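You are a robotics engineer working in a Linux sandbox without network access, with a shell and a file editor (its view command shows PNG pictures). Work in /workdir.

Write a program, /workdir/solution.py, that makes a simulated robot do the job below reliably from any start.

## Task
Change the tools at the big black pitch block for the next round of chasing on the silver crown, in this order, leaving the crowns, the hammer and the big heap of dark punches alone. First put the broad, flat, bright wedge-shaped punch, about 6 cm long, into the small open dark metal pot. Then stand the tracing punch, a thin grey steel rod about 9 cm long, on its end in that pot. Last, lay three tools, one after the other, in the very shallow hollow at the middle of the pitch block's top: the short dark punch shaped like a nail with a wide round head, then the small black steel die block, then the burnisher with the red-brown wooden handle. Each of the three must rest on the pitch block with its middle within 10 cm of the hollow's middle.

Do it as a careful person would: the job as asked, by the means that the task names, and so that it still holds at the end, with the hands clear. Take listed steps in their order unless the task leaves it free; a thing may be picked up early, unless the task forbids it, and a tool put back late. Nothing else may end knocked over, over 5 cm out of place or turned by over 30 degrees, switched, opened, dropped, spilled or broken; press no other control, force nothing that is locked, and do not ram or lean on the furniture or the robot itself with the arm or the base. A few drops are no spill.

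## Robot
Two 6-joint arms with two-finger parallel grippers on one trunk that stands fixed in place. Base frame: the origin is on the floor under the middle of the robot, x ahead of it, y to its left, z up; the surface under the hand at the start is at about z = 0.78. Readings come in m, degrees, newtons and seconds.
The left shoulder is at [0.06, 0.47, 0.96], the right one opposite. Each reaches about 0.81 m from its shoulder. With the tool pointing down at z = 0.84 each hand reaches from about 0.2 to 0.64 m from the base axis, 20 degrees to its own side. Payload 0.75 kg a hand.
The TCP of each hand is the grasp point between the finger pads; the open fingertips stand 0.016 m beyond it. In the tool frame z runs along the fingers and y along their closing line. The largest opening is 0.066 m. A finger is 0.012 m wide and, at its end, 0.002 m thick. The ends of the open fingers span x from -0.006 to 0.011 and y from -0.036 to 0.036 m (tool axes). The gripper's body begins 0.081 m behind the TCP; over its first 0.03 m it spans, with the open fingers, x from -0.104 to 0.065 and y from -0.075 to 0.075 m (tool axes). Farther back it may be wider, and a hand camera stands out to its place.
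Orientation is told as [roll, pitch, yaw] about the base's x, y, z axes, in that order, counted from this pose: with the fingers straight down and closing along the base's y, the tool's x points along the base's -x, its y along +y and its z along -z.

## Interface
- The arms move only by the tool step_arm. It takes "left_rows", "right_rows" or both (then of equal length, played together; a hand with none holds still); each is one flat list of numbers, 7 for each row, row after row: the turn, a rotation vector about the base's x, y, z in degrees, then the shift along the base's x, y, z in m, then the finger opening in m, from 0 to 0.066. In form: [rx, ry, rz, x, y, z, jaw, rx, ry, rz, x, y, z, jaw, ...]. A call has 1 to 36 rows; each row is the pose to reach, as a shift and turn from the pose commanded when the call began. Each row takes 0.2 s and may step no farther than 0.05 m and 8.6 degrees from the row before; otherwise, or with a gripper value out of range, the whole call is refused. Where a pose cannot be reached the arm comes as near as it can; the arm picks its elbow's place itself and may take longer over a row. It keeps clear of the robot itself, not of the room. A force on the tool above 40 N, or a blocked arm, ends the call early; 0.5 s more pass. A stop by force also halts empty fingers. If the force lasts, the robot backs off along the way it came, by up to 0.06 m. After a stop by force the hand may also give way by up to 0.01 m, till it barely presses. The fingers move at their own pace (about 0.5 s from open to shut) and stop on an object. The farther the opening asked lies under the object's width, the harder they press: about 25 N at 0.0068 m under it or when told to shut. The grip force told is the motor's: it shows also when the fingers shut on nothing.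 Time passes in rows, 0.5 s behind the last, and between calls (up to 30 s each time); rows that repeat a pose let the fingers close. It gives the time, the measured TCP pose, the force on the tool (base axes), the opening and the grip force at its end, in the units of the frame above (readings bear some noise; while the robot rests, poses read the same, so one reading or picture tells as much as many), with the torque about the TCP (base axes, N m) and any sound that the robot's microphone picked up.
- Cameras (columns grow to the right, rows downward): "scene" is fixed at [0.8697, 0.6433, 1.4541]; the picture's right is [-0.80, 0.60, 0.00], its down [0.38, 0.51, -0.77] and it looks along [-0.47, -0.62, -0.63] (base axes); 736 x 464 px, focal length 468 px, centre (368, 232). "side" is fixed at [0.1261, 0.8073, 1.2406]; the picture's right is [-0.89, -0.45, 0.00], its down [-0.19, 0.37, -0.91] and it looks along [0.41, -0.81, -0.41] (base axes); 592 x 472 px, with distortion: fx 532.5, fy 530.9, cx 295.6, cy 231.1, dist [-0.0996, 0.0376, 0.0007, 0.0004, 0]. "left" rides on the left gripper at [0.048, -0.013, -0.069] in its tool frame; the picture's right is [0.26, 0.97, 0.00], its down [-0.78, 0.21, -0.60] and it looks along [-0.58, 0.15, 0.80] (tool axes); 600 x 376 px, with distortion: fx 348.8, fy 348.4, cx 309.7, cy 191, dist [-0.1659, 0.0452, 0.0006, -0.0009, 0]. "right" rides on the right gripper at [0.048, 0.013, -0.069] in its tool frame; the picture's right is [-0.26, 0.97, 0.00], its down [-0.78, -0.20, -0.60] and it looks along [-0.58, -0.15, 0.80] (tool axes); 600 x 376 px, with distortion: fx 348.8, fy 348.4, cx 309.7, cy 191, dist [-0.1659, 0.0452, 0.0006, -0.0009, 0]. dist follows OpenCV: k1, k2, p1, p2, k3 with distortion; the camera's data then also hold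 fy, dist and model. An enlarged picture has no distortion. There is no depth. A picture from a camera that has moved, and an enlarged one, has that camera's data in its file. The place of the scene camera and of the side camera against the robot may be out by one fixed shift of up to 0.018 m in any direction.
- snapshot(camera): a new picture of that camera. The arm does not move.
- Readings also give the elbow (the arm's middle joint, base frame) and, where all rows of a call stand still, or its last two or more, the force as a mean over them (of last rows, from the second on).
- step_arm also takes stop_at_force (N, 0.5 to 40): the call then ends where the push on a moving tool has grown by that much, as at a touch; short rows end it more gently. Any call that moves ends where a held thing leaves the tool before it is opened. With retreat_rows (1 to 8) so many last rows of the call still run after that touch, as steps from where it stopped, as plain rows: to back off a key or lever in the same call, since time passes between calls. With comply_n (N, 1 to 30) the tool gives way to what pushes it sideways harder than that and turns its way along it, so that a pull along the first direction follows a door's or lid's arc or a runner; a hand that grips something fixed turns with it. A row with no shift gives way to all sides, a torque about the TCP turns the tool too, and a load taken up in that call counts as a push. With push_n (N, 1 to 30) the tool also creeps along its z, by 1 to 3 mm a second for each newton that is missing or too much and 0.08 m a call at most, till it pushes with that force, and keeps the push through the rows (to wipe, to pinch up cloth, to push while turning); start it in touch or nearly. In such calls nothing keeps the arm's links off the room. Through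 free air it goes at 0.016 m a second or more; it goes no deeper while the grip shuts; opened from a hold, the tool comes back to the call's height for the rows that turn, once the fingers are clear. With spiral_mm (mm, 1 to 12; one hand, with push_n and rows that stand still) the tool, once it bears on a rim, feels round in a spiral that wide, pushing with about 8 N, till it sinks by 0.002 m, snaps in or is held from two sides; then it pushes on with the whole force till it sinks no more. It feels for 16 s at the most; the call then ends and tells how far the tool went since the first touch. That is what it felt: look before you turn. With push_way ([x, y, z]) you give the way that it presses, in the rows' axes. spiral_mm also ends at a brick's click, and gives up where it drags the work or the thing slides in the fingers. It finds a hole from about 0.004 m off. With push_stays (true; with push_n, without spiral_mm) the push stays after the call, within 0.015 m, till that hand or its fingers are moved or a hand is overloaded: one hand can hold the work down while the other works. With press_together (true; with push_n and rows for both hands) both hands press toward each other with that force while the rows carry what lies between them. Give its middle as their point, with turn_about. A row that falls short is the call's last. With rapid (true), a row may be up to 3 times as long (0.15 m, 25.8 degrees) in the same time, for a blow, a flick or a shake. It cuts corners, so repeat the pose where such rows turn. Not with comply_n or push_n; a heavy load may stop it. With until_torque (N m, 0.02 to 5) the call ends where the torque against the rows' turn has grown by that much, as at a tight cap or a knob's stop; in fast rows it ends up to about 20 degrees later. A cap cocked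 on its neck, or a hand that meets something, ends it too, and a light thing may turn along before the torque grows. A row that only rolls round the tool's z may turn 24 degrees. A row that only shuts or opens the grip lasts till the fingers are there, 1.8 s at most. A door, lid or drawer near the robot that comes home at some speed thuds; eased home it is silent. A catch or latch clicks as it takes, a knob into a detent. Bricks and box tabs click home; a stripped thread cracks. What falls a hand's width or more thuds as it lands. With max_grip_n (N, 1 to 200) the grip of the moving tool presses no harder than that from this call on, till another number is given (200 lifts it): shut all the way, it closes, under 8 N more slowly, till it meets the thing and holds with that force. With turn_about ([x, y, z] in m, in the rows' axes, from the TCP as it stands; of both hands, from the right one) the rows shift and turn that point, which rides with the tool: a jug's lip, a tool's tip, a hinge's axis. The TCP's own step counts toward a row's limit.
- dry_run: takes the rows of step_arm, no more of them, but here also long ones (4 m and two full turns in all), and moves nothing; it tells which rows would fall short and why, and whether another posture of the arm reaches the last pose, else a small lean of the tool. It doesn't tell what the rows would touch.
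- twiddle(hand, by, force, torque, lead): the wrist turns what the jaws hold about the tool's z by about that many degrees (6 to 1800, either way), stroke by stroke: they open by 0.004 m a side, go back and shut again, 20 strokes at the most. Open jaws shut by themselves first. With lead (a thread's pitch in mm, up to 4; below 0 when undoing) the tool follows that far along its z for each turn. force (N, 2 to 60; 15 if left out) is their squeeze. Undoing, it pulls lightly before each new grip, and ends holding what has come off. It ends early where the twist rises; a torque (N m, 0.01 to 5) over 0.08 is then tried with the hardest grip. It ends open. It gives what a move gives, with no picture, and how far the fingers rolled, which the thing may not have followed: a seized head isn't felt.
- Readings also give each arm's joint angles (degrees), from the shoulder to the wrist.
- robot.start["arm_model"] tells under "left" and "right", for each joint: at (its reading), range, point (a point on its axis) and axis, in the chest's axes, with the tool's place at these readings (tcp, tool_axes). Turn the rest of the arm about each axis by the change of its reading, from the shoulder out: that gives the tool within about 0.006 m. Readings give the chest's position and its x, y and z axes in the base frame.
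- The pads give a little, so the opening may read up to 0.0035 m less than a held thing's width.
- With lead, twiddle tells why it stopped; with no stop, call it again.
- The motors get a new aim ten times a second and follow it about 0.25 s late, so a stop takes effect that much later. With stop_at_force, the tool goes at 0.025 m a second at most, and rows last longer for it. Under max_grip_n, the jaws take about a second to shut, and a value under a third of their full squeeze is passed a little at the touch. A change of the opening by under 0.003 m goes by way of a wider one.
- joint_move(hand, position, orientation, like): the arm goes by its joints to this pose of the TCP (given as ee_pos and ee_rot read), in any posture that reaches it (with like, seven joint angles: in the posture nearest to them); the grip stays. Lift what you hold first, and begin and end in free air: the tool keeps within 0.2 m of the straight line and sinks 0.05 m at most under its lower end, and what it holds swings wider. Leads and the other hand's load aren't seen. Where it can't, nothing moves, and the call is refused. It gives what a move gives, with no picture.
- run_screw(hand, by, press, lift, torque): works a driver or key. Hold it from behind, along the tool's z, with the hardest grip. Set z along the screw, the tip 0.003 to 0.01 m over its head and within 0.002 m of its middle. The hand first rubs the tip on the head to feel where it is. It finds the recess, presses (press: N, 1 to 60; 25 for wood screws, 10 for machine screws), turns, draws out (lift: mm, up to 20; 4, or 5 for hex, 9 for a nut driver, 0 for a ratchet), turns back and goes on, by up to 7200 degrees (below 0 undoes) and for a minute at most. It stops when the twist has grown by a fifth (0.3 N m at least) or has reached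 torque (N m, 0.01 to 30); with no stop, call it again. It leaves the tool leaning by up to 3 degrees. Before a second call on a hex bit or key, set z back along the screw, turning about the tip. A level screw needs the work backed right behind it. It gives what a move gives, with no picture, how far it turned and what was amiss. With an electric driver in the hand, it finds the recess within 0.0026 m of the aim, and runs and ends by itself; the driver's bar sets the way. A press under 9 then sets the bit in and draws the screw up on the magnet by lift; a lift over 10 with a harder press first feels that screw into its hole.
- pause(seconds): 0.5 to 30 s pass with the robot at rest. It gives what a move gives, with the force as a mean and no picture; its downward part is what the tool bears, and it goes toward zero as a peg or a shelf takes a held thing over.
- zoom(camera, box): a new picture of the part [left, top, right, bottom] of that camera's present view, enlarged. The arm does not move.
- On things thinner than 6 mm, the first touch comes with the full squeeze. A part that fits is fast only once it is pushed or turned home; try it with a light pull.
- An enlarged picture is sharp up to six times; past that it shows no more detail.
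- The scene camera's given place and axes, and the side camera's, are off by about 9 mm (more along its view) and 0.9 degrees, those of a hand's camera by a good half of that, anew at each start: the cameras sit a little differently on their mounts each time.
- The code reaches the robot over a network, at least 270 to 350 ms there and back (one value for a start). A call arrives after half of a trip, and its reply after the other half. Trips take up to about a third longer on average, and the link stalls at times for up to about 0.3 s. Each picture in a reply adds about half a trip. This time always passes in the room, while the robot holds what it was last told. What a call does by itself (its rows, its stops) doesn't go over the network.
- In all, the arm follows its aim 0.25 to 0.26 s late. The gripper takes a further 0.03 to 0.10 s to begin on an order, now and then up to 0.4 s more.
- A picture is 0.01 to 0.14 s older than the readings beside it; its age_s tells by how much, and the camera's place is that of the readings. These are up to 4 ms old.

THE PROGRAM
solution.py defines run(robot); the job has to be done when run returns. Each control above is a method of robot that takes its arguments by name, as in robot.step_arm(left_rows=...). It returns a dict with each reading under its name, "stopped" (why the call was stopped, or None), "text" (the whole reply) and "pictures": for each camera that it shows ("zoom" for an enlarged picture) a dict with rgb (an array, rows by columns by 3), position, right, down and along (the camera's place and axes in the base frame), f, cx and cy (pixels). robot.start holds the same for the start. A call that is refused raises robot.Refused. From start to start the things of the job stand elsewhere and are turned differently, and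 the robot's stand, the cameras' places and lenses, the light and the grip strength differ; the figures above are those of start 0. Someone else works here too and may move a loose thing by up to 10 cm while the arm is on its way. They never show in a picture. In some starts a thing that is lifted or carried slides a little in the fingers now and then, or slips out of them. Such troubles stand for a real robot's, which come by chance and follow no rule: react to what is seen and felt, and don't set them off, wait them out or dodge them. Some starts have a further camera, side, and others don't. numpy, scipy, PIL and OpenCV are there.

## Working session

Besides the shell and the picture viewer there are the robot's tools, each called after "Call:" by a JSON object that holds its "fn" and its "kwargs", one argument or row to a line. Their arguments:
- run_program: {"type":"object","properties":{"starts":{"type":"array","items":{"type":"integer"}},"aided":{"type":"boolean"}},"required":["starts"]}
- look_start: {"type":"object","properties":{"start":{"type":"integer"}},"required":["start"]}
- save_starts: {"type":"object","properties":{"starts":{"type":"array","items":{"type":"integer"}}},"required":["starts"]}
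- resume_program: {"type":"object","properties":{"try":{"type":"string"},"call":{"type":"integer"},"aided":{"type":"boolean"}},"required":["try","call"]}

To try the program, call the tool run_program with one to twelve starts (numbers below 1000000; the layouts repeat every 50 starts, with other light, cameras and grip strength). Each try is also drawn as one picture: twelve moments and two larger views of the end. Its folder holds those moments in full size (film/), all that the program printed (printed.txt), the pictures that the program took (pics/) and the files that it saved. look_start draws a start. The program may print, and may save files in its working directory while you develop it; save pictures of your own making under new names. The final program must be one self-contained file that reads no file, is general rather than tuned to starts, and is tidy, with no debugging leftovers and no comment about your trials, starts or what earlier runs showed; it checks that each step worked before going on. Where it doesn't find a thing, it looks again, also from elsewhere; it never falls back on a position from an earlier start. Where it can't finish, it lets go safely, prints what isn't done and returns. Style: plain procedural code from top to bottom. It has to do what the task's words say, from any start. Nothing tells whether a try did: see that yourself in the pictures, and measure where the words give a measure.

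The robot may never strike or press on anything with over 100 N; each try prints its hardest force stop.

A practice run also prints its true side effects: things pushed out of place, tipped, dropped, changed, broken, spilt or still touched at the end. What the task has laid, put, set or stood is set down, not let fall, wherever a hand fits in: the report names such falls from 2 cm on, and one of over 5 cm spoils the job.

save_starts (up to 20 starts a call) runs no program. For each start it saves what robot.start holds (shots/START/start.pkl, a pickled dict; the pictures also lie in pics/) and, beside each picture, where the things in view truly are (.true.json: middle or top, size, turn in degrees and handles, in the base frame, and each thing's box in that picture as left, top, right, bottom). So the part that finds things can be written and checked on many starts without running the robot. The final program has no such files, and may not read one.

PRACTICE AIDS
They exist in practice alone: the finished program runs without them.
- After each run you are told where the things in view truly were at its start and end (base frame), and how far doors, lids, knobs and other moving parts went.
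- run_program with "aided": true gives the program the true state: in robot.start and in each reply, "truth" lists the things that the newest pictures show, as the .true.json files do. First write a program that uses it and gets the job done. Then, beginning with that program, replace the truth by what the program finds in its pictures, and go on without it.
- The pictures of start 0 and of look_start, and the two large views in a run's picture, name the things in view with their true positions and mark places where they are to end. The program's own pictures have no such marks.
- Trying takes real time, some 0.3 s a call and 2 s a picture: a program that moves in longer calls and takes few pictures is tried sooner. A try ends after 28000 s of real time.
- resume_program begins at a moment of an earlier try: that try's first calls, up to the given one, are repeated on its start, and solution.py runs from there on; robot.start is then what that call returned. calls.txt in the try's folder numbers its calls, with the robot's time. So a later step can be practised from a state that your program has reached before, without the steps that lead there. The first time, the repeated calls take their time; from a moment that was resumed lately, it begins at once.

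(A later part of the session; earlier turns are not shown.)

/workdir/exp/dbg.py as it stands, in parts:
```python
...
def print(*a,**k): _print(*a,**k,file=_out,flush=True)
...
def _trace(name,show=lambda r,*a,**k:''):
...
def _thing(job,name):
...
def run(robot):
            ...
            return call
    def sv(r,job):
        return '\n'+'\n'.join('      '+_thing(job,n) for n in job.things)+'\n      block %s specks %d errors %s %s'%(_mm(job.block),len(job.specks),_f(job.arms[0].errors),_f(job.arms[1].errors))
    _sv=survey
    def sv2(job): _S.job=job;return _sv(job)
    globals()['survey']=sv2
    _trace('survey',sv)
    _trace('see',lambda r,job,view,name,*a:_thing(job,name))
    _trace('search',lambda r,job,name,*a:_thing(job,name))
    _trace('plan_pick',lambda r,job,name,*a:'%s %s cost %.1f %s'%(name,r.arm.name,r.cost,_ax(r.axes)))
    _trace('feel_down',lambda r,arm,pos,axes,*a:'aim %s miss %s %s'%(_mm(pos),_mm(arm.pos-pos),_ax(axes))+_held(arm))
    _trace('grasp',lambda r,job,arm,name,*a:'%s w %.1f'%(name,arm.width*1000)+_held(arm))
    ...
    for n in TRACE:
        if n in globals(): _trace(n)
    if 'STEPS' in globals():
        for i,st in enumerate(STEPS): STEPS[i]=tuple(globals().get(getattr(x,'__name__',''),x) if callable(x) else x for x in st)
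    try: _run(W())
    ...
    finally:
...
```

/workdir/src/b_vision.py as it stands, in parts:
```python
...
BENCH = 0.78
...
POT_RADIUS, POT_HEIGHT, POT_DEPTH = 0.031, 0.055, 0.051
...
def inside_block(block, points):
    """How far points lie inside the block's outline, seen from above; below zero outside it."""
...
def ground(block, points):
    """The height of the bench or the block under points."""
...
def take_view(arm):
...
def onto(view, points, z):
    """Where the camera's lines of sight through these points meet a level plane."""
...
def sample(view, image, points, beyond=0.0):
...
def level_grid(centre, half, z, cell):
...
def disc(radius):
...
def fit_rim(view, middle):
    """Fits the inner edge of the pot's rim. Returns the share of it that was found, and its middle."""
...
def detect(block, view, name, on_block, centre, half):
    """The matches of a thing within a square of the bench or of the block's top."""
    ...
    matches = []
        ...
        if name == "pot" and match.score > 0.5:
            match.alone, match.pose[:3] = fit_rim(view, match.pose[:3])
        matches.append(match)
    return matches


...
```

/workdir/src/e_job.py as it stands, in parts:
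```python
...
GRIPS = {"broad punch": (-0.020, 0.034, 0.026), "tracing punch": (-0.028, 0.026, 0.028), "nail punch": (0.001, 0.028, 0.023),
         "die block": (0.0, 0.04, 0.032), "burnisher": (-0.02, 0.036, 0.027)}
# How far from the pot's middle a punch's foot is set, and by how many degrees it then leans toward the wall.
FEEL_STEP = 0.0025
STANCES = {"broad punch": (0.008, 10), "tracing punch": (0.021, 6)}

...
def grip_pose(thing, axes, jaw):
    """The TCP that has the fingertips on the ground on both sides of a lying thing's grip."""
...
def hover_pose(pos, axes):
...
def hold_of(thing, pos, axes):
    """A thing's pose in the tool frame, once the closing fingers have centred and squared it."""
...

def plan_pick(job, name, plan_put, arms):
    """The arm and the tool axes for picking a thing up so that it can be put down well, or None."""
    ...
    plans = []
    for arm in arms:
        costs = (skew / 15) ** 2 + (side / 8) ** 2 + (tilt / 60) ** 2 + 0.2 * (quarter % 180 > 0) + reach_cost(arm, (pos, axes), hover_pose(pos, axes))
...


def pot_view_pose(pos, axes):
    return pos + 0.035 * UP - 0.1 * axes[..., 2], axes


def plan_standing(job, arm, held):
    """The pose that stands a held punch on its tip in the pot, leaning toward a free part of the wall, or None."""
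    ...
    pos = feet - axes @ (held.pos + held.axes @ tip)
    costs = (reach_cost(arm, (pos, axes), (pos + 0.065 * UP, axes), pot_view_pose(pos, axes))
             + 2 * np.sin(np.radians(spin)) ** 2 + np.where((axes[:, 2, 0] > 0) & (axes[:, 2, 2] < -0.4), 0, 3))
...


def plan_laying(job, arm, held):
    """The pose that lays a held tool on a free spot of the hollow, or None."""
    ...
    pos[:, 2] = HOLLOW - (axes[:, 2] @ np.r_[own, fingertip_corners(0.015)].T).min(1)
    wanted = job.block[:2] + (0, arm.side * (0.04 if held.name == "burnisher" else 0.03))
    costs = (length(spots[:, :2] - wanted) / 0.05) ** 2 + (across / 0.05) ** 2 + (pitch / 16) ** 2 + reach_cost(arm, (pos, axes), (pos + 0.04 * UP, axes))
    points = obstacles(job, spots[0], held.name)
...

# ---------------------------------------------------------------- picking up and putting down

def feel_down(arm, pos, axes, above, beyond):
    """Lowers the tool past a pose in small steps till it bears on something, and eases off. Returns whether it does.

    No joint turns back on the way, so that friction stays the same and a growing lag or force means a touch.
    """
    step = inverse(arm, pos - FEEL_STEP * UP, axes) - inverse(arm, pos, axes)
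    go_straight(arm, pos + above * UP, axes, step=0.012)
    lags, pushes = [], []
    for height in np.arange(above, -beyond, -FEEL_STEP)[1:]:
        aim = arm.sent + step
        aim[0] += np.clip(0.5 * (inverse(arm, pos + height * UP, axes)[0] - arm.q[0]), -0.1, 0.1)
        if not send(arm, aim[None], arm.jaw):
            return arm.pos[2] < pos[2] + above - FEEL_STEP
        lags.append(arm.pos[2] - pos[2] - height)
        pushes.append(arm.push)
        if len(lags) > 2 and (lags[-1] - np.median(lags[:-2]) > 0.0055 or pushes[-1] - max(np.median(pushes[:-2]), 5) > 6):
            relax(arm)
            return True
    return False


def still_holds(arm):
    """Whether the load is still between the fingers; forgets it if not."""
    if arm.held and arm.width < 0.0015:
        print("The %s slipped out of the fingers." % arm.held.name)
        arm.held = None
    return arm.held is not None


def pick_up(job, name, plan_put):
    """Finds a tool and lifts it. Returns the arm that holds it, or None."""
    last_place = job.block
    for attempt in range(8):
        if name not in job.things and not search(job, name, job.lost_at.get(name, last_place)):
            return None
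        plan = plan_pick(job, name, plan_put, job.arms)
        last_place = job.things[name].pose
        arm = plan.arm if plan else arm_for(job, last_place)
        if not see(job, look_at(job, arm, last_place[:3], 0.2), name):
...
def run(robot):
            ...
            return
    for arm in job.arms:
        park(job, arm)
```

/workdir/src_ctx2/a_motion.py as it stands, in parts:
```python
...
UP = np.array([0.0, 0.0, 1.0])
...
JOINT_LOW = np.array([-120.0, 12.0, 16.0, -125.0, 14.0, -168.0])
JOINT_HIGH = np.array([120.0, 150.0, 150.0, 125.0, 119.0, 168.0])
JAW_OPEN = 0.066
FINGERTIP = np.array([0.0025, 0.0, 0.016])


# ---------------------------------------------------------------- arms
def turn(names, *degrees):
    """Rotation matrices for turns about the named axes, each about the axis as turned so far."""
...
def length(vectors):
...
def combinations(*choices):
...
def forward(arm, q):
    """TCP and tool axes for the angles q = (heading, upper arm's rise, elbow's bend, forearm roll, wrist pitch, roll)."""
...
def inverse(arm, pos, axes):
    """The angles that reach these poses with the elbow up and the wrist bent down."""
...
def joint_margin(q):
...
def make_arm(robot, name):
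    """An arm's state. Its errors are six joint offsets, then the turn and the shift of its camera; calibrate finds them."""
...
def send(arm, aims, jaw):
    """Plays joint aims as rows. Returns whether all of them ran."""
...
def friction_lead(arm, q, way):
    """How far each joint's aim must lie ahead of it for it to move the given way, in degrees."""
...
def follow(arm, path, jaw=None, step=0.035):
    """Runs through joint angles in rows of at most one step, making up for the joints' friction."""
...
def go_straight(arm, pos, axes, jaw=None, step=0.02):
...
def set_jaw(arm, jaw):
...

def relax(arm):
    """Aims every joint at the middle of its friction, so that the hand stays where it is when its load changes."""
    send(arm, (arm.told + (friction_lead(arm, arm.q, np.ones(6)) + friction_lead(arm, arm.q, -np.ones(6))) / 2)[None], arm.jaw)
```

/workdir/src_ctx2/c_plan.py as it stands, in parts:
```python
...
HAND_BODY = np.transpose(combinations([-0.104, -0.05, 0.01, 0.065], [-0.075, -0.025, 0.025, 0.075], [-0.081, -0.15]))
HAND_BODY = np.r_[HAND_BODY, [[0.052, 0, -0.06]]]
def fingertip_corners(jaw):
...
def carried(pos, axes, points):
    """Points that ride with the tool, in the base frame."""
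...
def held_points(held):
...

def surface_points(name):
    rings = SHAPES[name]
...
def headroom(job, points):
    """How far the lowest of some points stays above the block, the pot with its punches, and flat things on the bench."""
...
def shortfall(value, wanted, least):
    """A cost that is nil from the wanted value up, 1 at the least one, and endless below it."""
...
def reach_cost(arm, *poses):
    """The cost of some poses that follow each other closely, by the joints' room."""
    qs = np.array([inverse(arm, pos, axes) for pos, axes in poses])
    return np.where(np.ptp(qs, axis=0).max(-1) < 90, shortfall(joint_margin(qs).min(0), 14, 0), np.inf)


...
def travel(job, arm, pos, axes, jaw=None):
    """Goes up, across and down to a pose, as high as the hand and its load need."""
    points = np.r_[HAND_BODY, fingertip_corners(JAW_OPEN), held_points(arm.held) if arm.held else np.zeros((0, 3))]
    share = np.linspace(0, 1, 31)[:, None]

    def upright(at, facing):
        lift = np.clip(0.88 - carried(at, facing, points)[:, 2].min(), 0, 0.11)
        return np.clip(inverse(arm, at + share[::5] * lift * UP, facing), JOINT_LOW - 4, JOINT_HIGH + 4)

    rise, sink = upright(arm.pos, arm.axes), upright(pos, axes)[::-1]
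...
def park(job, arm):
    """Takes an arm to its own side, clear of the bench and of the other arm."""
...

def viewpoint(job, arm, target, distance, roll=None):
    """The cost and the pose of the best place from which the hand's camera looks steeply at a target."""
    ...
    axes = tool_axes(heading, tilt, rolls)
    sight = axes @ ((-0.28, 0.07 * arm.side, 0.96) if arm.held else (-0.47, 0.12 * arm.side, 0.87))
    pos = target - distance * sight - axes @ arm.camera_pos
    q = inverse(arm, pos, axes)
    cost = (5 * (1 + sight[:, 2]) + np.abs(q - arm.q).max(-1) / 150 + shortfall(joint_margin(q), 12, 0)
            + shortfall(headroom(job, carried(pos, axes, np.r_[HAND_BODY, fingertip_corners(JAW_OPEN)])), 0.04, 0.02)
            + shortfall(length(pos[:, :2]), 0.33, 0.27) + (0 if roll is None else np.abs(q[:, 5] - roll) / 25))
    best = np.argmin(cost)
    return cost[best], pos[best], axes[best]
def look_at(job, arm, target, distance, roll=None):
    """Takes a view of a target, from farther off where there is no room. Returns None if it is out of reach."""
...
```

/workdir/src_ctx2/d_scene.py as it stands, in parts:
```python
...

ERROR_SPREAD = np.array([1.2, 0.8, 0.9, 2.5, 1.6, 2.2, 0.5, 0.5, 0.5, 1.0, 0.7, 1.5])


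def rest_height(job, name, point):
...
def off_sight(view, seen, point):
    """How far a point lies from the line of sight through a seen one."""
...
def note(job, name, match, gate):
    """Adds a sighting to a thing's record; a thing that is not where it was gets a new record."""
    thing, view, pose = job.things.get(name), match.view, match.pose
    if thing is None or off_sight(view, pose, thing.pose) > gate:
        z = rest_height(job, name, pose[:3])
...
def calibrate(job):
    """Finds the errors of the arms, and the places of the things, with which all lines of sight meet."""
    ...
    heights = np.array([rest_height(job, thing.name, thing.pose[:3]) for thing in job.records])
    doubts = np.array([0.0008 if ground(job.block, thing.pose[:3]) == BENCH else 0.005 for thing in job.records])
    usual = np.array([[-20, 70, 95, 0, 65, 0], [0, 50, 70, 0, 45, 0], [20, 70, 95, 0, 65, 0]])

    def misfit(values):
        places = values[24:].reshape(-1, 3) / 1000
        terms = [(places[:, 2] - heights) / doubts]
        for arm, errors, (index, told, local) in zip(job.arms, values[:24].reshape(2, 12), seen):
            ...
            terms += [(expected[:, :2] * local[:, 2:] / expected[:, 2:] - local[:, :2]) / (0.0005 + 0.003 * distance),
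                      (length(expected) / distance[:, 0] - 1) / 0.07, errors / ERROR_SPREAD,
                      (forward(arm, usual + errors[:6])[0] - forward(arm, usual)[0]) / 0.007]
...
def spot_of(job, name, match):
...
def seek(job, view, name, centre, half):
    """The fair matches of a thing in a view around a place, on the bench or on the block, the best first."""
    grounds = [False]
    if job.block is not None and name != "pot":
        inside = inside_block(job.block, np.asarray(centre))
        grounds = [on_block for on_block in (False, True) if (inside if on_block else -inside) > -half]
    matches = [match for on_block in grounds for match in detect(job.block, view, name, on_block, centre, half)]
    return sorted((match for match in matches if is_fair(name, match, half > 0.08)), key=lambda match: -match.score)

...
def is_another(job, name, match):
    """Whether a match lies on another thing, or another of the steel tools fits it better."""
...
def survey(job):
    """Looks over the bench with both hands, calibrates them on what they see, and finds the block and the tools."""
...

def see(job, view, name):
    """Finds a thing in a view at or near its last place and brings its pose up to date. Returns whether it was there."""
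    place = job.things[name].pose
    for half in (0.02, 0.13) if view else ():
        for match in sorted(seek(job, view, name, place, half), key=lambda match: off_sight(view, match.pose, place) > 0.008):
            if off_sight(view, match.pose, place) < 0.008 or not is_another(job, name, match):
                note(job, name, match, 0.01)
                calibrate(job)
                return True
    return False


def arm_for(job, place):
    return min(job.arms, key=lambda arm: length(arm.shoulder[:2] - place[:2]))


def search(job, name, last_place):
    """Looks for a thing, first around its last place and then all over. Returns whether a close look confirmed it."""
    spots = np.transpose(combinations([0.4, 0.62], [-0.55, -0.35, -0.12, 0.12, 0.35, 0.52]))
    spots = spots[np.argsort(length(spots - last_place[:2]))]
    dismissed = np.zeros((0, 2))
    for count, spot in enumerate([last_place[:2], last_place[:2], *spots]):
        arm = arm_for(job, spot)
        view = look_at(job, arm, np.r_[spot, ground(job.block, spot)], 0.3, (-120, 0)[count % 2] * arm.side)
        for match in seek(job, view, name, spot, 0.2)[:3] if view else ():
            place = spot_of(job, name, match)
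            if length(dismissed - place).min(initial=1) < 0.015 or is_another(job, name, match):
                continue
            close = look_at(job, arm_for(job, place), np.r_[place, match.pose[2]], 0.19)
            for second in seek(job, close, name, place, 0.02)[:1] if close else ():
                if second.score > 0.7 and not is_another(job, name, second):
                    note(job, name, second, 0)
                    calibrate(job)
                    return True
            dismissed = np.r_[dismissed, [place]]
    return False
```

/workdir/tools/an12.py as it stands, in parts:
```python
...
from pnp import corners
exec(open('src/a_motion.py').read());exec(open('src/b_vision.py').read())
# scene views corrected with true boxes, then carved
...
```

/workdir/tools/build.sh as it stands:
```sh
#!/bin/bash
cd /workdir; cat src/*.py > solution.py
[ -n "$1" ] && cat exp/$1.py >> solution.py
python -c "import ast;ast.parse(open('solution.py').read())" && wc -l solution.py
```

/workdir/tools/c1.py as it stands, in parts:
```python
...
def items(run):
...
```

View /workdir/view/m.png

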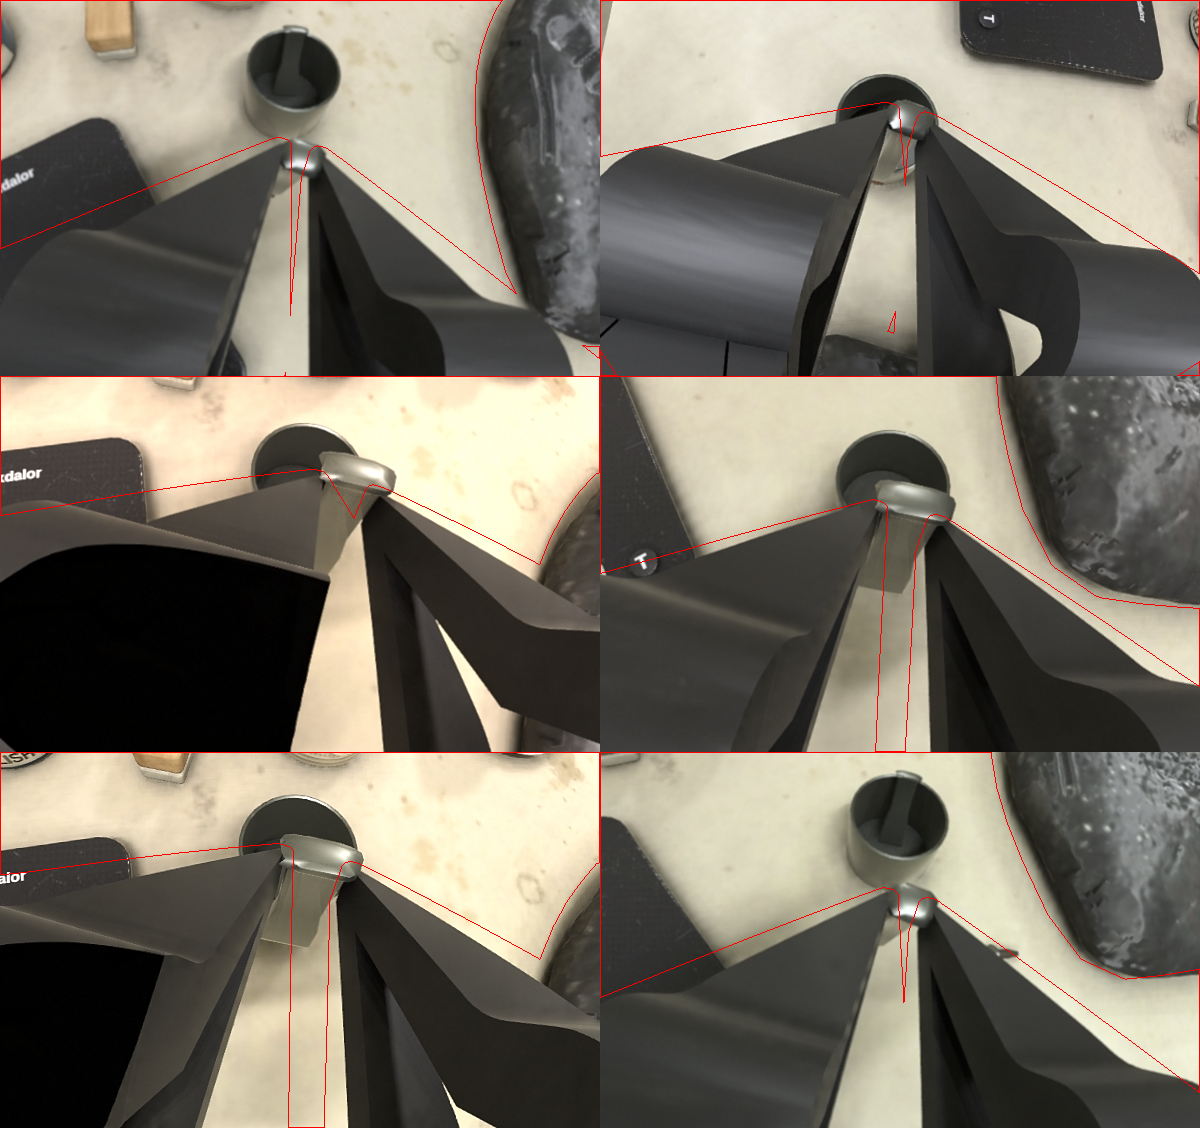

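```bash
cd /workdir && rm -rf src_ctx3 && cp -r src src_ctx3 && python - <<'E'
import re
def sub(path,old,new,count=1):
    s=open(path).read();assert s.count(old)>=1,(path,old[:60]);open(path,'w').write(s.replace(old,new,count))
# ---- motion
sub('src/a_motion.py','''def relax(arm):
    """Aims every joint at the middle of its friction, so that the hand stays where it is when its load changes."""
    send(arm, (arm.told + (friction_lead(arm, arm.q, np.ones(6)) + friction_lead(arm, arm.q, -np.ones(6))) / 2)[None], arm.jaw)
''','''def feel_down(arm, pos, axes, above, beyond):
    """Lowers the tool in small steps till it bears on something near a pose, and eases off. Returns whether it does.

    The shoulder does the lowering and no joint turns back, so friction stays the same and a halt means a touch.
    """
    goal, wrist = inverse(arm, pos, axes), pos - arm.links[2] * axes[:, 2] - arm.shoulder
    swing = wrist * wrist[2] - UP * (wrist @ wrist)
    step = inverse(arm, pos - FEEL_STEP * swing / swing[2], axes) - goal
    run_up = goal - np.outer(above / FEEL_STEP + np.arange(3, -1, -1), step)
    if not (go_straight(arm, *forward(arm, run_up[0]), step=0.012) and follow(arm, run_up[1:], step=0.012)):
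        return False
    heights, pushes = [arm.pos[2] - pos[2]], [arm.push]
    while heights[-1] > -beyond:
        if not send(arm, (arm.sent + step)[None], arm.jaw):
            return abs(arm.pos[2] - pos[2]) < 2 * FEEL_STEP
        heights.append(arm.pos[2] - pos[2])
        pushes.append(arm.push)
        halted = len(heights) > 3 and heights[-4] - heights[-1] < 0.0015
        if halted or (pushes[-1] - np.median(pushes[:-1]) > 6 and heights[-2] - heights[-1] < 0.001):
            lost = np.sum(1 + np.diff(heights[-4:]) / FEEL_STEP)
            send(arm, (arm.sent - (lost + 1) * step)[None], arm.jaw)
            return heights[-1] < above + 2 * FEEL_STEP
    return False
''')
sub('src/a_motion.py','''FINGERTIP = np.array([0.0025, 0.0, 0.016])
''','''FINGERTIP = np.array([0.0025, 0.0, 0.016])
FEEL_STEP = 0.0025
''')
# ---- vision
sub('src/b_vision.py','''            match.alone, match.pose[:3] = fit_rim(view, match.pose[:3])
''','''            rims = [fit_rim(view, middle) for middle in (match.pose[:3], starts[0][:3], np.r_[centre[:2], z])]
            match.alone, match.pose[:3] = max(rims, key=lambda rim: rim[0])
''')
# ---- planning
sub('src/c_plan.py','''    """The cost of some poses that follow each other closely, by the joints' room."""
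    qs = np.array([inverse(arm, pos, axes) for pos, axes in poses])
    return np.where(np.ptp(qs, axis=0).max(-1) < 90, shortfall(joint_margin(qs).min(0), 14, 0), np.inf)
''','''    """The cost of some poses that follow each other closely: joints need room, and a stretched arm reads false forces."""
    qs = np.array([inverse(arm, pos, axes) for pos, axes in poses])
    cost = shortfall(joint_margin(qs).min(0), 14, 0) + 3 * shortfall(qs[..., 2].min(0), 42, JOINT_LOW[2])
    return np.where(np.ptp(qs, axis=0).max(-1) < 90, cost, np.inf)
''')
sub('src/c_plan.py','''def surface_points(name):''','''def hand_points(arm):
    """The outermost points of a hand and its load, in the tool frame."""
    return np.r_[HAND_BODY, fingertip_corners(JAW_OPEN), held_points(arm.held) if arm.held else np.zeros((0, 3))]


def surface_points(name):''')
sub('src/c_plan.py','''    points = np.r_[HAND_BODY, fingertip_corners(JAW_OPEN), held_points(arm.held) if arm.held else np.zeros((0, 3))]
    share = np.linspace(0, 1, 31)[:, None]
''','''    points, share = hand_points(arm), np.linspace(0, 1, 31)[:, None]
''')
sub('src/c_plan.py','''def viewpoint(job, arm, target, distance, roll=None):''','''def facing(arm, target, distance, axes, loaded):
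    """The TCP from which the camera sees a target between the open fingers, or clear above loaded ones."""
    sight = (-0.28, 0.07 * arm.side, 0.96) if loaded else (-0.45, 0.12 * arm.side, 0.885)
    return target - axes @ (distance * np.array(sight) + arm.camera_pos)


def viewpoint(job, arm, target, distance, roll=None):''')
sub('src/c_plan.py','''    sight = axes @ ((-0.28, 0.07 * arm.side, 0.96) if arm.held else (-0.47, 0.12 * arm.side, 0.87))
    pos = target - distance * sight - axes @ arm.camera_pos
    q = inverse(arm, pos, axes)
    cost = (5 * (1 + sight[:, 2]) + np.abs(q - arm.q).max(-1) / 150 + shortfall(joint_margin(q), 12, 0)
            + shortfall(headroom(job, carried(pos, axes, np.r_[HAND_BODY, fingertip_corners(JAW_OPEN)])), 0.04, 0.02)
            + shortfall(length(pos[:, :2]), 0.33, 0.27) + (0 if roll is None else np.abs(q[:, 5] - roll) / 25))
''','''    pos = facing(arm, target, distance, axes, arm.held)
    q, steepness = inverse(arm, pos, axes), (pos + axes @ arm.camera_pos - target)[:, 2] / distance
    cost = (5 * (1 - steepness) + np.abs(q - arm.q).max(-1) / 150 + shortfall(joint_margin(q), 12, 0)
            + shortfall(headroom(job, carried(pos, axes, hand_points(arm))), 0.04, 0.02)
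            + shortfall(length(pos[:, :2]), 0.33, 0.27) + (0 if roll is None else np.abs(q[:, 5] - roll) / 25))
''')
sub('src/c_plan.py','''    def upright(at, facing):
        lift = np.clip(0.88 - carried(at, facing, points)[:, 2].min(), 0, 0.11)
        return np.clip(inverse(arm, at + share[::5] * lift * UP, facing), JOINT_LOW - 4, JOINT_HIGH + 4)
''','''    def upright(at, at_axes):
        lift = np.clip(0.88 - carried(at, at_axes, points)[:, 2].min(), 0, 0.11)
        return np.clip(inverse(arm, at + share[::5] * lift * UP, at_axes), JOINT_LOW - 4, JOINT_HIGH + 4)
''')
# ---- scene
sub('src/d_scene.py','''    if thing is None or off_sight(view, pose, thing.pose) > gate:''','''    if thing is None or not thing.sightings or off_sight(view, pose, thing.pose) > gate:''')
sub('src/d_scene.py','''    doubts = np.array([0.0008 if ground(job.block, thing.pose[:3]) == BENCH else 0.005 for thing in job.records])
''','''    height_doubts = np.array([0.0008 if ground(job.block, thing.pose[:3]) == BENCH else 0.005 for thing in job.records])
    range_doubts = np.array([0.012 if thing.name == "pot" else 0.07 for thing in job.records])
''')
sub('src/d_scene.py','heights) / doubts]','heights) / height_doubts]')
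sub('src/d_scene.py','- 1) / 0.07, errors','- 1) / range_doubts[index], errors')
s=open('src/d_scene.py').read()
s=s[:s.index('def see(job, view, name):')]+'''def see(job, view, name):
    """Finds a thing in a view close to its last place and brings its pose up to date. Returns whether it was there."""
    place = job.things[name].pose
    for match in sorted(seek(job, view, name, place, 0.025), key=lambda match: off_sight(view, match.pose, place) > 0.008):
        if off_sight(view, match.pose, place) < 0.008 or not is_another(job, name, match):
            note(job, name, match, 0.01)
            calibrate(job)
            return True
    return False


def arm_for(job, place):
    return min(job.arms, key=lambda arm: length(arm.shoulder[:2] - place[:2]))


def search(job, name, last_place, all_over):
    """Looks for a thing around its last place and then, if asked, all over. Returns whether a close look confirmed it."""
    spots = np.transpose(combinations([0.4, 0.62], [-0.55, -0.35, -0.12, 0.12, 0.35, 0.52]))
    spots = spots[np.argsort(length(spots - last_place[:2]))] if all_over else []
    dismissed = np.zeros((0, 2))
    for count, spot in enumerate([last_place[:2], last_place[:2], *spots]):
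        arm = arm_for(job, spot)
        view = look_at(job, arm, np.r_[spot, ground(job.block, spot)], 0.3, (-120, 0)[count % 2] * arm.side)
        for match in seek(job, view, name, spot, 0.2)[:3]:
            place = spot_of(job, name, match)
            if length(dismissed - place).min(initial=1) < 0.015 or is_another(job, name, match):
                continue
            close = look_at(job, arm_for(job, place), np.r_[place, match.pose[2]], CLOSE_LOOK[name])
            for second in seek(job, close, name, place, 0.025)[:1]:
                if (second.alone > 0.6 if name == "pot" else second.score > 0.7) and not is_another(job, name, second):
                    note(job, name, second, 0)
                    calibrate(job)
                    return True
            dismissed = np.r_[dismissed, [place]]
    return False


def head_shows(job, view, head):
    """Whether the bright head of a punch shows against the pot's dark inside, close to a point."""
    pot = job.things["pot"].pose[:3]
    grid = level_grid(pot, POT_RADIUS, pot[2], 0.001)
    mouth = length(grid - pot) < POT_RADIUS - 0.0015
    light = sample(view, np.log(view.rgb.mean(-1) + 10), grid)
    shine = light - cv2.morphologyEx(np.where(mouth, light, light[mouth].min()), cv2.MORPH_OPEN, disc(7))
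    return np.sum(shine[mouth & (length(grid[..., :2] - onto(view, head, pot[2])) < 0.012)] > 0.3) > 15
'''
open('src/d_scene.py','w').write(s)
sub('src/d_scene.py','''    grounds = [False]
    if job.block is not None and name != "pot":
        inside = inside_block(job.block, np.asarray(centre))
        grounds = [on_block for on_block in (False, True) if (inside if on_block else -inside) > -half]
    matches = [match for on_block in grounds for match in detect(job.block, view, name, on_block, centre, half)]
''','''    if view is None:
        return []
    inside = inside_block(job.block, np.asarray(centre))
    grounds = [False] if name == "pot" else [on_block for on_block in (False, True) if (inside if on_block else -inside) > -half]
    matches = [match for on_block in grounds for match in detect(job.block, view, name, on_block, centre, half)]
''')
sub('src/d_scene.py','''1.0, 0.7, 1.5])
''','''1.0, 0.7, 1.5])
CLOSE_LOOK = {"pot": 0.2, "broad punch": 0.19, "tracing punch": 0.19, "nail punch": 0.19, "die block": 0.19, "burnisher": 0.25}
''')
# ---- job
s=open('src/e_job.py').read()
s=s[:s.index('# ---------------------------------------------------------------- picking up and putting down')]+'''# ---------------------------------------------------------------- picking up and putting down

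def forget(job, name, place):
    job.things.pop(name, None)
    job.lost_at[name] = np.array(place)


def still_holds(job, arm):
    """Whether the load is still between the fingers; notes where it was lost if it is not."""
    if arm.held and arm.width < 0.0015:
        print("The %s slipped out of the fingers." % arm.held.name)
        forget(job, arm.held.name, arm.pos + arm.axes @ arm.held.pos)
        arm.held = None
    return arm.held is not None


def is_found(job, name):
    return name in job.things or search(job, name, job.lost_at.get(name, job.block), True)


def pick_up(job, name, plan_put):
    """Finds a tool and lifts it. Returns the arm that holds it, or None."""
    for attempt in range(8):
        if not is_found(job, name):
            return None
        plan, place = plan_pick(job, name, plan_put), job.things[name].pose[:3]
        arm = plan.arm if plan else arm_for(job, place)
        if not see(job, look_at(job, arm, place, CLOSE_LOOK[name]), name):
            forget(job, name, place)
            continue
        plan = plan_pick(job, name, plan_put)
        if plan is None:
            return None
        if plan.arm is arm and grasp(job, arm, name, plan.axes, attempt % 2 == 0):
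            return arm
    return None


def lies_still(job, view, name):
    """Whether a thing shows where it was; only a steep view is fit to refine its pose."""
    place = job.things[name].pose[:3]
    for match in seek(job, view, name, place, 0.025):
        steep = view.pos[2] - place[2] > 0.7 * length(view.pos - place)
        if off_sight(view, match.pose, place) < (0.007 if steep else 0.012):
            if steep:
                note(job, name, match, np.inf)
                calibrate(job)
            return True
    return False


def grasp(job, arm, name, axes, wary):
    """Hovers, makes sure if wary that the thing still lies there, and grips it with the fingertips on the ground."""
    jaw = GRIPS[name][1]
    if not travel(job, arm, *hover_pose(grip_pose(job.things[name], axes, jaw), axes), JAW_OPEN):
        return False
    if not lies_still(job, take_view(arm), name) and wary:
        return False
    thing = job.things[name]
    pos = grip_pose(thing, axes, jaw)
    if go_straight(arm, pos + 0.032 * UP, axes, jaw) and feel_down(arm, pos, axes, 0.012, 0.018):
        held = hold_of(thing, arm.pos, arm.axes)
        set_jaw(arm, 0.0)
        if arm.width > 0.0025:
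            arm.held, job.taken_from = held, (pos, axes)
            forget(job, name, thing.pose)
            go_straight(arm, arm.pos + 0.04 * UP, axes, step=0.012)
            if still_holds(job, arm):
                return True
    set_jaw(arm, jaw)
    go_straight(arm, *hover_pose(pos, axes))
    return False


def carry(job, arm, pos, axes, straight=False):
    """Moves a held thing to a pose. Returns whether it got there."""
    for _ in range(3):
        arrived = go_straight(arm, pos, axes, step=0.015) if straight else travel(job, arm, pos, axes)
        if not still_holds(job, arm):
            return False
        if arrived:
            return True
    return False


def let_go(arm):
    set_jaw(arm, max(GRIPS[arm.held.name][2], arm.width + 0.008))
    arm.held = None
    go_straight(arm, arm.pos + 0.012 * UP - 0.05 * arm.axes[:, 2], arm.axes, step=0.012)


def set_down(job, arm, pos, axes, anyway=False):
    """Lays the held tool down at a pose by touch, or if need be anyway. Returns whether it was let go there."""
    held = arm.held
    touched = carry(job, arm, pos + 0.05 * UP, axes) and feel_down(arm, pos, axes, 0.024, 0.02)
    if not (still_holds(job, arm) and (touched or anyway)):
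        return False
    way = arm.axes @ held.axes[:, 0]
    job.things[held.name] = SimpleNamespace(name=held.name, sightings=[],
                                            pose=np.r_[arm.pos + arm.axes @ held.pos, np.degrees(np.arctan2(way[1], way[0]))])
    let_go(arm)
    return True


# ---------------------------------------------------------------- the job

def bring_to_pot(job, arm):
    """Carries the held punch near the pot and sights the pot from there. Returns the plan for standing it, or None."""
    for _ in range(5):
        planned, plan = job.things["pot"].pose[:3], plan_standing(job, arm, arm.held)
        if plan is None or not carry(job, arm, *pot_view_pose(job, arm, plan.axes)):
            return None
        if see(job, take_view(arm), "pot"):
            shift = job.things["pot"].pose[:3] - planned
            if length(shift) < 0.012:
                plan.pos = plan.pos + shift
                return plan
        elif not (search(job, "pot", planned, True) and still_holds(job, arm)):
            return None
    return None


def put_in_pot(job, arm):
    """Stands the held punch in the pot. Returns whether it is there afterwards."""
    held, plan = arm.held, bring_to_pot(job, arm)
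    if plan is None:
        return False
    entry = plan.pos + 0.068 * UP - 0.01 * turn("z", plan.way)[:, 0]
    touched = carry(job, arm, entry, plan.axes, True) and feel_down(arm, plan.pos, plan.axes, 0.015, 0.018)
    if not (still_holds(job, arm) and touched):
        go_straight(arm, entry, plan.axes)
        return False
    points = carried(arm.pos, arm.axes, held_points(held))
    job.potted[held.name] = SimpleNamespace(way=plan.way, points=points - job.things["pot"].pose[:3])
    let_go(arm)
    go_straight(arm, *pot_view_pose(job, arm, plan.axes), JAW_OPEN)
    view = take_view(arm)
    print(see(job, view, "pot"), head_shows(job, view, points[:4].mean(0)))
    view = look_at(job, arm, job.things["pot"].pose[:3], 0.18)
    print(see(job, view, "pot"), head_shows(job, view, points[:4].mean(0)))
    return True


def rests_in_hollow(job, view, name):
    """Looks for a tool that was set down in the hollow. Returns False if it is found to lie outside it."""
    if not (see(job, view, name) or search(job, name, job.things[name].pose, False)):
        print("The %s was set down in the hollow, but cannot be made out there." % name)
    return length(job.things[name].pose[:2] - job.block[:2]) < 0.093


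def lay_in_hollow(job, arm):
    """Lays the held tool in the hollow. Returns whether it rests there afterwards."""
    name, plan = arm.held.name, plan_laying(job, arm, arm.held)
    if plan is None or not set_down(job, arm, plan.pos, plan.axes):
        return False
    return rests_in_hollow(job, look_at(job, arm, job.things[name].pose[:3], CLOSE_LOOK[name]), name)


STEPS = {"broad punch": (plan_standing, put_in_pot), "tracing punch": (plan_standing, put_in_pot),
         "nail punch": (plan_laying, lay_in_hollow), "die block": (plan_laying, lay_in_hollow), "burnisher": (plan_laying, lay_in_hollow)}


def do_step(job, name):
    """Brings one tool to its place, anew where that went wrong. Returns whether it is there; the hands end empty."""
    plan_put, put = STEPS[name]
    for _ in range(5):
        arm = pick_up(job, name, plan_put) if put is lay_in_hollow or is_found(job, "pot") else None
        if arm is None:
            return False
        if put(job, arm) or (arm.held and put(job, arm)):
            return True
        if arm.held:
            set_down(job, arm, *job.taken_from, anyway=True)
    return False


def run(robot):
    job = SimpleNamespace(arms=[make_arm(robot, "left"), make_arm(robot, "right")], block=None, things={}, records=[], potted={},
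                          lost_at={}, taken_from=None, specks=np.zeros((0, 3)))
    survey(job)
    to_do = list(STEPS)
    while to_do and do_step(job, to_do[0]):
        to_do.pop(0)
    for arm in job.arms:
        park(job, arm)
    print("Not done: " + ", ".join(to_do) if to_do else "All tools are changed.")
'''
open('src/e_job.py','w').write(s)
sub('src/e_job.py','''FEEL_STEP = 0.0025
STANCES = {"broad punch": (0.008, 10), "tracing punch": (0.021, 6)}''','''STANCES = {"broad punch": (0.008, 10), "tracing punch": (0.025, 6)}''')
sub('src/e_job.py','def plan_pick(job, name, plan_put, arms):','def plan_pick(job, name, plan_put):')
sub('src/e_job.py','    for arm in arms:','    for arm in job.arms:')
sub('src/e_job.py','''def pot_view_pose(pos, axes):
    return pos + 0.035 * UP - 0.1 * axes[..., 2], axes''','''def pot_view_pose(job, arm, axes):
    return facing(arm, job.things["pot"].pose[:3], 0.23, axes, True), axes''')
sub('src/e_job.py','pot_view_pose(pos, axes))','pot_view_pose(job, arm, axes))')
sub('exp/dbg.py','''        for i,st in enumerate(STEPS): STEPS[i]=tuple(globals().get(getattr(x,'__name__',''),x) if callable(x) else x for x in st)''','''        for i,st in STEPS.items(): STEPS[i]=tuple(globals().get(x.__name__,x) for x in st)''')
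sub('exp/dbg.py',"    _trace('search',","    _trace('lies_still',lambda r,job,view,name,*a:_thing(job,name))\n    _trace('search',")
E
cat tools/t6.py; tools/build.sh dbg
```

```text
exec(open('tools/dev.py').read())
np.set_printoptions(precision=0)
def truejob(s):
    d=pickle.load(open(f'shots/{s}/start.pkl','rb'));rb=Fake(d)
    T={t['name']:t for f in glob.glob(f'shots/{s}/pics/*.true.json') for t in json.load(open(f))['things'] if 'centre' in t}
    hol=[t for t in json.load(open(f'shots/{s}/pics/000_scene.true.json'))['things'] if t['name']=='pitch block hollow'][0]['top']
    job=SimpleNamespace(arms=[make_arm(rb,'left'),make_arm(rb,'right')],block=np.r_[hol[:2],0,0],things={},records=[],potted={},lost_at={})
    job.specks=np.array(hol)+[[-.011,.033+d,0] for d in(-.006,0,.006)]
    for n in SHAPES:
        t=T[NAMES[n]];job.things[n]=SimpleNamespace(name=n,pose=np.r_[t['centre'],t['yaw']])
    job.things['pot'].pose[2]=.835
    return job
def desc(a): z=a[:,2];return '%4.0f/%2.0f/%s s%2.0f'%(np.degrees(np.arctan2(z[1],z[0])),np.degrees(np.arccos(-z[2])),'U' if a[2,0]>0 else 'D',np.degrees(np.arcsin(abs(a[2,1]))))
def dry(job,verbose=True):
    out=[]
    for name,pp,_ in STEPS:
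        t=time.time();p=plan_pick(job,name,pp,job.arms);t=time.time()-t
        if not p: out.append('%s NONE'%name[:4]);job.things.pop(name);continue
        th=job.things.pop(name);pos=grip_pose(th,p.axes,GRIPS[name][1]);h=hold_of(th,pos,p.axes);put=pp(job,p.arm,h)
        s='%s %s %.1f+%.1f %s>%s'%(name[:4],p.arm.name[0],p.cost-put.cost,put.cost,desc(p.axes),desc(put.axes))
        if pp is plan_standing: job.potted[name]=SimpleNamespace(way=put.way,points=carried(put.pos,put.axes,held_points(h))-job.things['pot'].pose[:3]);s+=' w%d'%put.way
        else:
            m=put.pos+put.axes@h.pos;w=put.axes@h.axes[:,0];job.things[name]=SimpleNamespace(name=name,pose=np.r_[m,np.degrees(np.arctan2(w[1],w[0]))]);s+=str((m-job.block[:3])[:2]*1000)
        out.append(s+(' %.0fs'%t if t>3 else ''))
    return out
if __name__=='__main__':
    for s in map(int,sys.argv[1:]): print(s,' | '.join(dry(truejob(s))))
1217 solution.py
```

```bash
cd /workdir && sed -i 's/for name,pp,_ in STEPS:/for name,(pp,_) in STEPS.items():/; s/plan_pick(job,name,pp,job.arms)/plan_pick(job,name,pp)/' tools/t6.py && nproc && (seq 0 19 | xargs -P4 -n5 python tools/t6.py | sort -n | cut -c1-260)
```

```text
2
0 broa l 0.2+0.9  -90/30/D s 0> -40/48/U s 0 w320 | trac l 0.5+0.2  -90/42/D s 0> -40/52/U s 0 w140 | nail l 0.2+0.5   22/24/U s 0> -60/24/U s 0[10. 60.] | die  l 0.5+0.7  -91/36/D s 0> -45/36/D s 0[10.  0.] | burn r 0.2+0.1 -105/30/D s 0>  15/30/D s 0[  0. -5
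1 broa l 0.2+1.0  -90/30/D s 0> -50/48/U s 0 w310 | trac l 0.5+0.2  -90/42/D s 0> -50/52/U s 0 w130 | nail l 0.3+0.8  -28/18/D s 0> -30/18/D s 0[-10.  70.] | die  l 0.5+0.6   27/36/D s 0> -30/36/D s 0[20. 10.] 5s | burn r 0.2+0.3  178/24/U s 0>  15/24/U s 0[-1
2 broa l 0.2+1.3  -90/30/D s 0>   0/48/U s 0 w0 | trac l 0.5+0.6  -90/42/D s 0>   8/52/U s 2 w170 | nail l 0.2+0.6 -106/30/D s 0> -30/30/D s 0[ 0. 70.] | die  l 0.5+1.3   26/36/D s 0> -30/36/D s 0[-30.   0.] 6s | burn r 0.1+0.0 -123/18/D s 0>  45/18/D s 0[  0.
3 broa l 0.3+1.0  -90/30/D s 0> -40/48/U s 0 w320 | trac l 0.5+0.2  -90/42/D s 0> -40/52/U s 0 w140 | nail l 0.9+1.6    1/12/D s 0> -30/26/D s 0[-10.  70.] | die  l 0.5+1.6   64/30/D s 0> -45/44/D s 0[10.  0.] 5s | burn r 0.1+0.1  -19/18/D s 0>  15/18/D s 0[  
4 broa l 0.3+1.0  -90/30/D s 0> -50/48/U s 0 w310 | trac l 0.5+0.2  -90/42/D s 0> -50/52/U s 0 w130 | nail l 0.2+0.6 -100/30/D s 0> -30/30/D s 0[ 0. 70.] | die  l 0.5+1.4   19/36/D s 0> -30/36/D s 0[-30.   0.] | burn r 0.1+0.0 -143/18/D s 0>  45/18/D s 0[  0. 
5 broa l 0.2+1.0  -90/30/D s 0> -40/48/U s 0 w320 | trac l 0.5+0.2  -90/42/D s 0> -40/52/U s 0 w140 | nail l 0.3+0.5  -47/18/U s 0> -60/18/U s 0[20. 50.] | die  l 0.2+0.8  167/24/U s 0> -15/24/U s 0[-10. -10.] | burn r 0.1+0.2 -149/18/U s 0>  15/18/U s 0[  0. 
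6 broa l 0.2+1.0  -90/30/D s 0> -50/48/U s 0 w310 | trac l 0.5+0.2  -90/42/D s 0> -50/52/U s 0 w130 | nail l 0.2+1.3  -27/18/D s 0> -30/32/D s 0[10. 60.] | die  l 0.5+1.3 -120/36/D s 0> -30/36/D s 0[-30.   0.] 6s | burn r 1.9+0.0  -47/26/D s10>  60/24/D s 0[  
7 broa l 0.2+1.1  -90/30/D s 0> -20/48/U s 0 w340 | trac l 0.5+0.2  -90/42/D s 0> -30/52/U s 0 w150 | nail l 0.1+0.5   94/18/D s 0> -60/18/D s 0[10. 60.] | die  l 0.5+0.5  -89/30/D s 0> -45/30/D s 0[10.  0.] | burn r 0.5+0.2  -66/36/D s 0>  30/36/D s 0[  0. -6
8 broa l 0.2+1.0  -90/30/D s 0>-100/48/U s 0 w260 | trac l 0.5+0.2  -90/42/D s 0>-100/52/U s 0 w80 | nail l 0.1+0.8  -42/18/D s 0> -30/18/D s 0[-10.  70.] | die  l 0.5+0.6  -87/36/D s 0> -30/36/D s 0[20. 10.] 3s | burn r 0.2+0.0   59/30/D s 0>  15/30/D s 0[  0
9 broa l 0.3+1.0  -90/30/D s 0> -30/48/U s 0 w330 | trac l 1.1+0.1  -90/48/D s 0> -30/46/U s 0 w150 | nail l 0.5+1.0  -73/36/D s 0> -30/36/D s 0[ 0. 70.] | die  l 0.2+2.8  -99/30/D s 0> -45/44/D s 0[-30.   0.] 5s | burn r 1.0+1.0 -171/18/U s 0>  15/18/U s 0[-2
10 broa l 0.2+1.0  -90/30/D s 0> -40/48/U s 0 w320 | trac l 0.5+0.2  -90/42/D s 0> -40/52/U s 0 w140 | nail l 0.2+0.5  -91/24/D s 0> -45/24/D s 0[10. 60.] | die  l 0.5+0.6  -71/36/D s 0> -60/36/D s 0[10.  0.] 3s | burn r 0.5+0.2   75/36/D s 0>  30/36/D s 0[  0
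11 broa l 0.2+1.0  -90/30/D s 0>  10/48/U s 0 w10 | trac l 0.5+0.5  -90/42/D s 0>  28/52/U s 2 w190 | nail l 0.2+0.5 -112/24/D s 0> -45/24/D s 0[10. 60.] | die  l 0.5+0.7  -87/36/D s 0> -60/36/D s 0[  0. -10.] 3s | burn r 0.2+0.3  177/24/U s 0>  15/24/U s 0[-1
12 broa l 0.2+1.0  -90/30/D s 0> -50/48/U s 0 w310 | trac l 0.5+0.2  -90/42/D s 0> -50/52/U s 0 w130 | nail l 0.2+0.5  -44/18/D s 0> -60/18/D s 0[10. 60.] | die  l 0.2+0.6 -137/24/D s 0> -60/24/D s 0[10.  0.] 5s | burn r 0.2+0.2   68/24/U s 0>  15/24/U s 0[-10
13 broa l 0.2+0.9  -90/30/D s 0> -50/48/U s 0 w310 | trac l 0.5+0.2  -90/42/D s 0> -50/52/U s 0 w130 | nail l 0.2+0.7 -125/30/D s 0> -45/30/D s 0[10. 60.] | die  l 0.5+1.4   42/36/D s 0> -30/36/D s 0[-30.   0.] 5s | burn r 0.1+0.0 -160/18/U s 0>  60/18/U s 0[ 
14 broa l 0.2+0.9  -90/30/D s 0> -70/48/U s 0 w290 | trac l 0.5+0.2  -90/42/D s 0> -70/52/U s 0 w110 | nail l 0.2+1.5   55/ 6/D s 0> -30/20/D s 0[ 0. 70.] | die  l 0.5+0.6 -103/36/D s 0> -30/36/D s 0[20. 10.] | burn r 0.2+0.0  -38/30/D s 0>  15/30/D s 0[  0. -
15 broa l 0.2+1.0  -90/30/D s 0> -30/48/U s 0 w330 | trac l 0.5+0.2  -90/42/D s 0> -30/52/U s 0 w150 | nail l 0.3+0.5  -13/18/D s 0> -45/18/D s 0[10. 60.] | die  l 0.3+0.6   35/30/D s 0> -60/30/D s 0[10.  0.] 4s | burn r 0.5+0.2  -90/36/D s 0>  30/36/D s 0[  0
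16 broa l 0.2+1.0  -90/30/D s 0> -40/48/U s 0 w320 | trac l 0.5+0.2  -90/42/D s 0> -40/52/U s 0 w140 | nail l 0.9+1.6    5/12/D s 0> -30/26/D s 0[-10.  70.] | die  l 0.5+1.4   59/36/D s 0> -30/36/D s 0[-30.   0.] 6s | burn r 0.1+0.0   95/18/D s 0>  45/18/D s 0
17 broa l 0.2+1.0  -90/30/D s 0> -70/48/U s 0 w290 | trac l 0.5+0.2  -90/42/D s 0> -70/52/U s 0 w110 | nail l 0.9+1.7   88/12/D s 0> -30/26/D s 0[ 0. 70.] 3s | die  l 0.5+1.6   60/30/D s 0> -45/44/D s 0[10.  0.] 5s | burn r 0.5+0.0  -65/24/D s 0>  15/24/D s 0[
18 broa l 0.2+3.0  -90/24/D s 0>  10/54/U s 0 w10 | trac l 0.5+0.4  -90/42/D s 0>  10/52/U s 0 w190 | nail l 0.2+0.7  -72/30/D s 0> -30/30/D s 0[ 0. 70.] | die  l 0.5+1.4 -121/36/D s 0> -30/36/D s 0[-30.   0.] 5s | burn r 1.9+1.9  129/26/U s10>  15/24/U s 0[-3
19 broa l 0.2+1.0  -90/30/D s 0> -50/48/U s 0 w310 | trac l 0.5+0.2  -90/42/D s 0> -50/52/U s 0 w130 | nail l 0.3+0.8  -14/18/D s 0> -30/18/D s 0[ 0. 70.] | die  l 0.5+0.6  -48/36/D s 0> -30/36/D s 0[20. 10.] | burn r 0.2+0.2    1/24/D s 0>  30/24/D s 0[  0. -
```

```bash
cd /workdir && python - <<'E'
def sub(path,old,new,count=1):
    s=open(path).read();assert s.count(old)>=1,(path,old[:60]);open(path,'w').write(s.replace(old,new,count))
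sub('src/e_job.py','''    wanted = job.block[:2] + (0, arm.side * (0.04 if held.name == "burnisher" else 0.03))
''','''    wanted = job.block[:2] + (0, arm.side * BERTHS[held.name])
''')
sub('src/e_job.py','''"tracing punch": (0.025, 6)}
''','''"tracing punch": (0.025, 6)}
# How far from the hollow's middle, toward the arm that brings it, a tool is best laid; the one that rolls gets the middle.
BERTHS = {"nail punch": 0.0, "die block": 0.05, "burnisher": 0.04}
''')
E
(seq 0 9 | xargs -P2 -n5 python tools/t6.py | sort -n | cut -c1-3,88-290); tools/build.sh dbg
```

```text
0 b2/U s 0 w140 | nail l 0.8+0.1   22/36/D s 0> -30/36/D s 0[  0. -10.] | die  l 0.2+0.2  -91/24/D s 0> -30/24/D s 0[10. 70.] | burn r 0.2+0.2 -105/24/D s 0>  30/24/D s 0[  0. -60.]
1 b2/U s 0 w130 | nail l 0.3+1.0  -28/18/D s 0> -30/32/D s 0[-10. -10.] | die  l 0.2+0.3 -153/24/U s 0> -15/24/U s 0[10. 70.] | burn r 0.2+0.3  178/24/U s 0>  15/24/U s 0[-10. -60.]
2 bU s 2 w170 | nail l 0.5+0.8 -106/36/D s 0> -45/36/D s 0[-30.   0.] | die  l 0.2+0.3   26/30/D s 0> -45/30/D s 0[10. 70.] | burn r 0.1+0.0 -123/18/D s 0>  45/18/D s 0[  0. -40.]
3 b2/U s 0 w140 | nail l 0.9+2.9    1/12/D s 0> -30/26/D s 0[-10.  70.] | die  l 0.7+1.4   64/36/D s 0> -30/36/D s 0[30. 50.] | burn r 0.1+0.0  -19/18/D s 0>  45/18/D s 0[  0. -40.]
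4 b2/U s 0 w130 | nail l 0.5+0.8 -100/36/D s 0> -45/36/D s 0[-30.   0.] | die  l 0.2+0.3   19/30/D s 0> -45/30/D s 0[10. 70.] | burn r 0.1+0.0 -143/18/D s 0>  45/18/D s 0[  0. -40.]
5 b2/U s 0 w140 | nail l 0.6+0.0  -47/36/D s 0> -15/36/D s 0[  0. -10.] | die  l 0.0+0.3  167/12/U s 0> -15/12/U s 0[10. 70.] | burn r 0.1+0.2 -149/18/U s 0>  15/18/U s 0[  0. -60.]
6 b2/U s 0 w130 | nail l 0.2+1.9  -27/18/D s 0> -45/32/D s 0[-30.   0.] | die  l 0.2+0.3 -120/30/D s 0> -45/30/D s 0[10. 70.] | burn r 1.9+0.0  -47/26/D s10>  45/24/D s 0[  0. -40.]
7 b2/U s 0 w150 | nail l 0.2+0.1  -86/24/D s 0> -30/24/D s 0[  0. -10.] | die  l 0.1+0.4    1/12/D s 0> -30/12/D s 0[ 0. 70.] | burn r 0.5+0.2  -66/36/D s 0>  30/36/D s 0[  0. -60.]
8 b2/U s 0 w80 | nail l 0.1+1.0  -42/18/D s 0> -30/32/D s 0[-10. -10.] | die  l 0.2+0.2  -87/24/D s 0> -30/24/D s 0[10. 70.] | burn r 0.2+0.2   59/24/D s 0>  30/24/D s 0[  0. -60.]
9 b6/U s 0 w150 | nail l 0.2+2.0  -73/30/D s 0> -45/44/D s 0[-30.   0.] | die  l 0.5+0.8  -99/36/D s 0> -30/36/D s 0[ 0. 70.] | burn r 1.0+1.0 -171/18/U s 0>  15/18/U s 0[-20. -60.]
1219 solution.py
```

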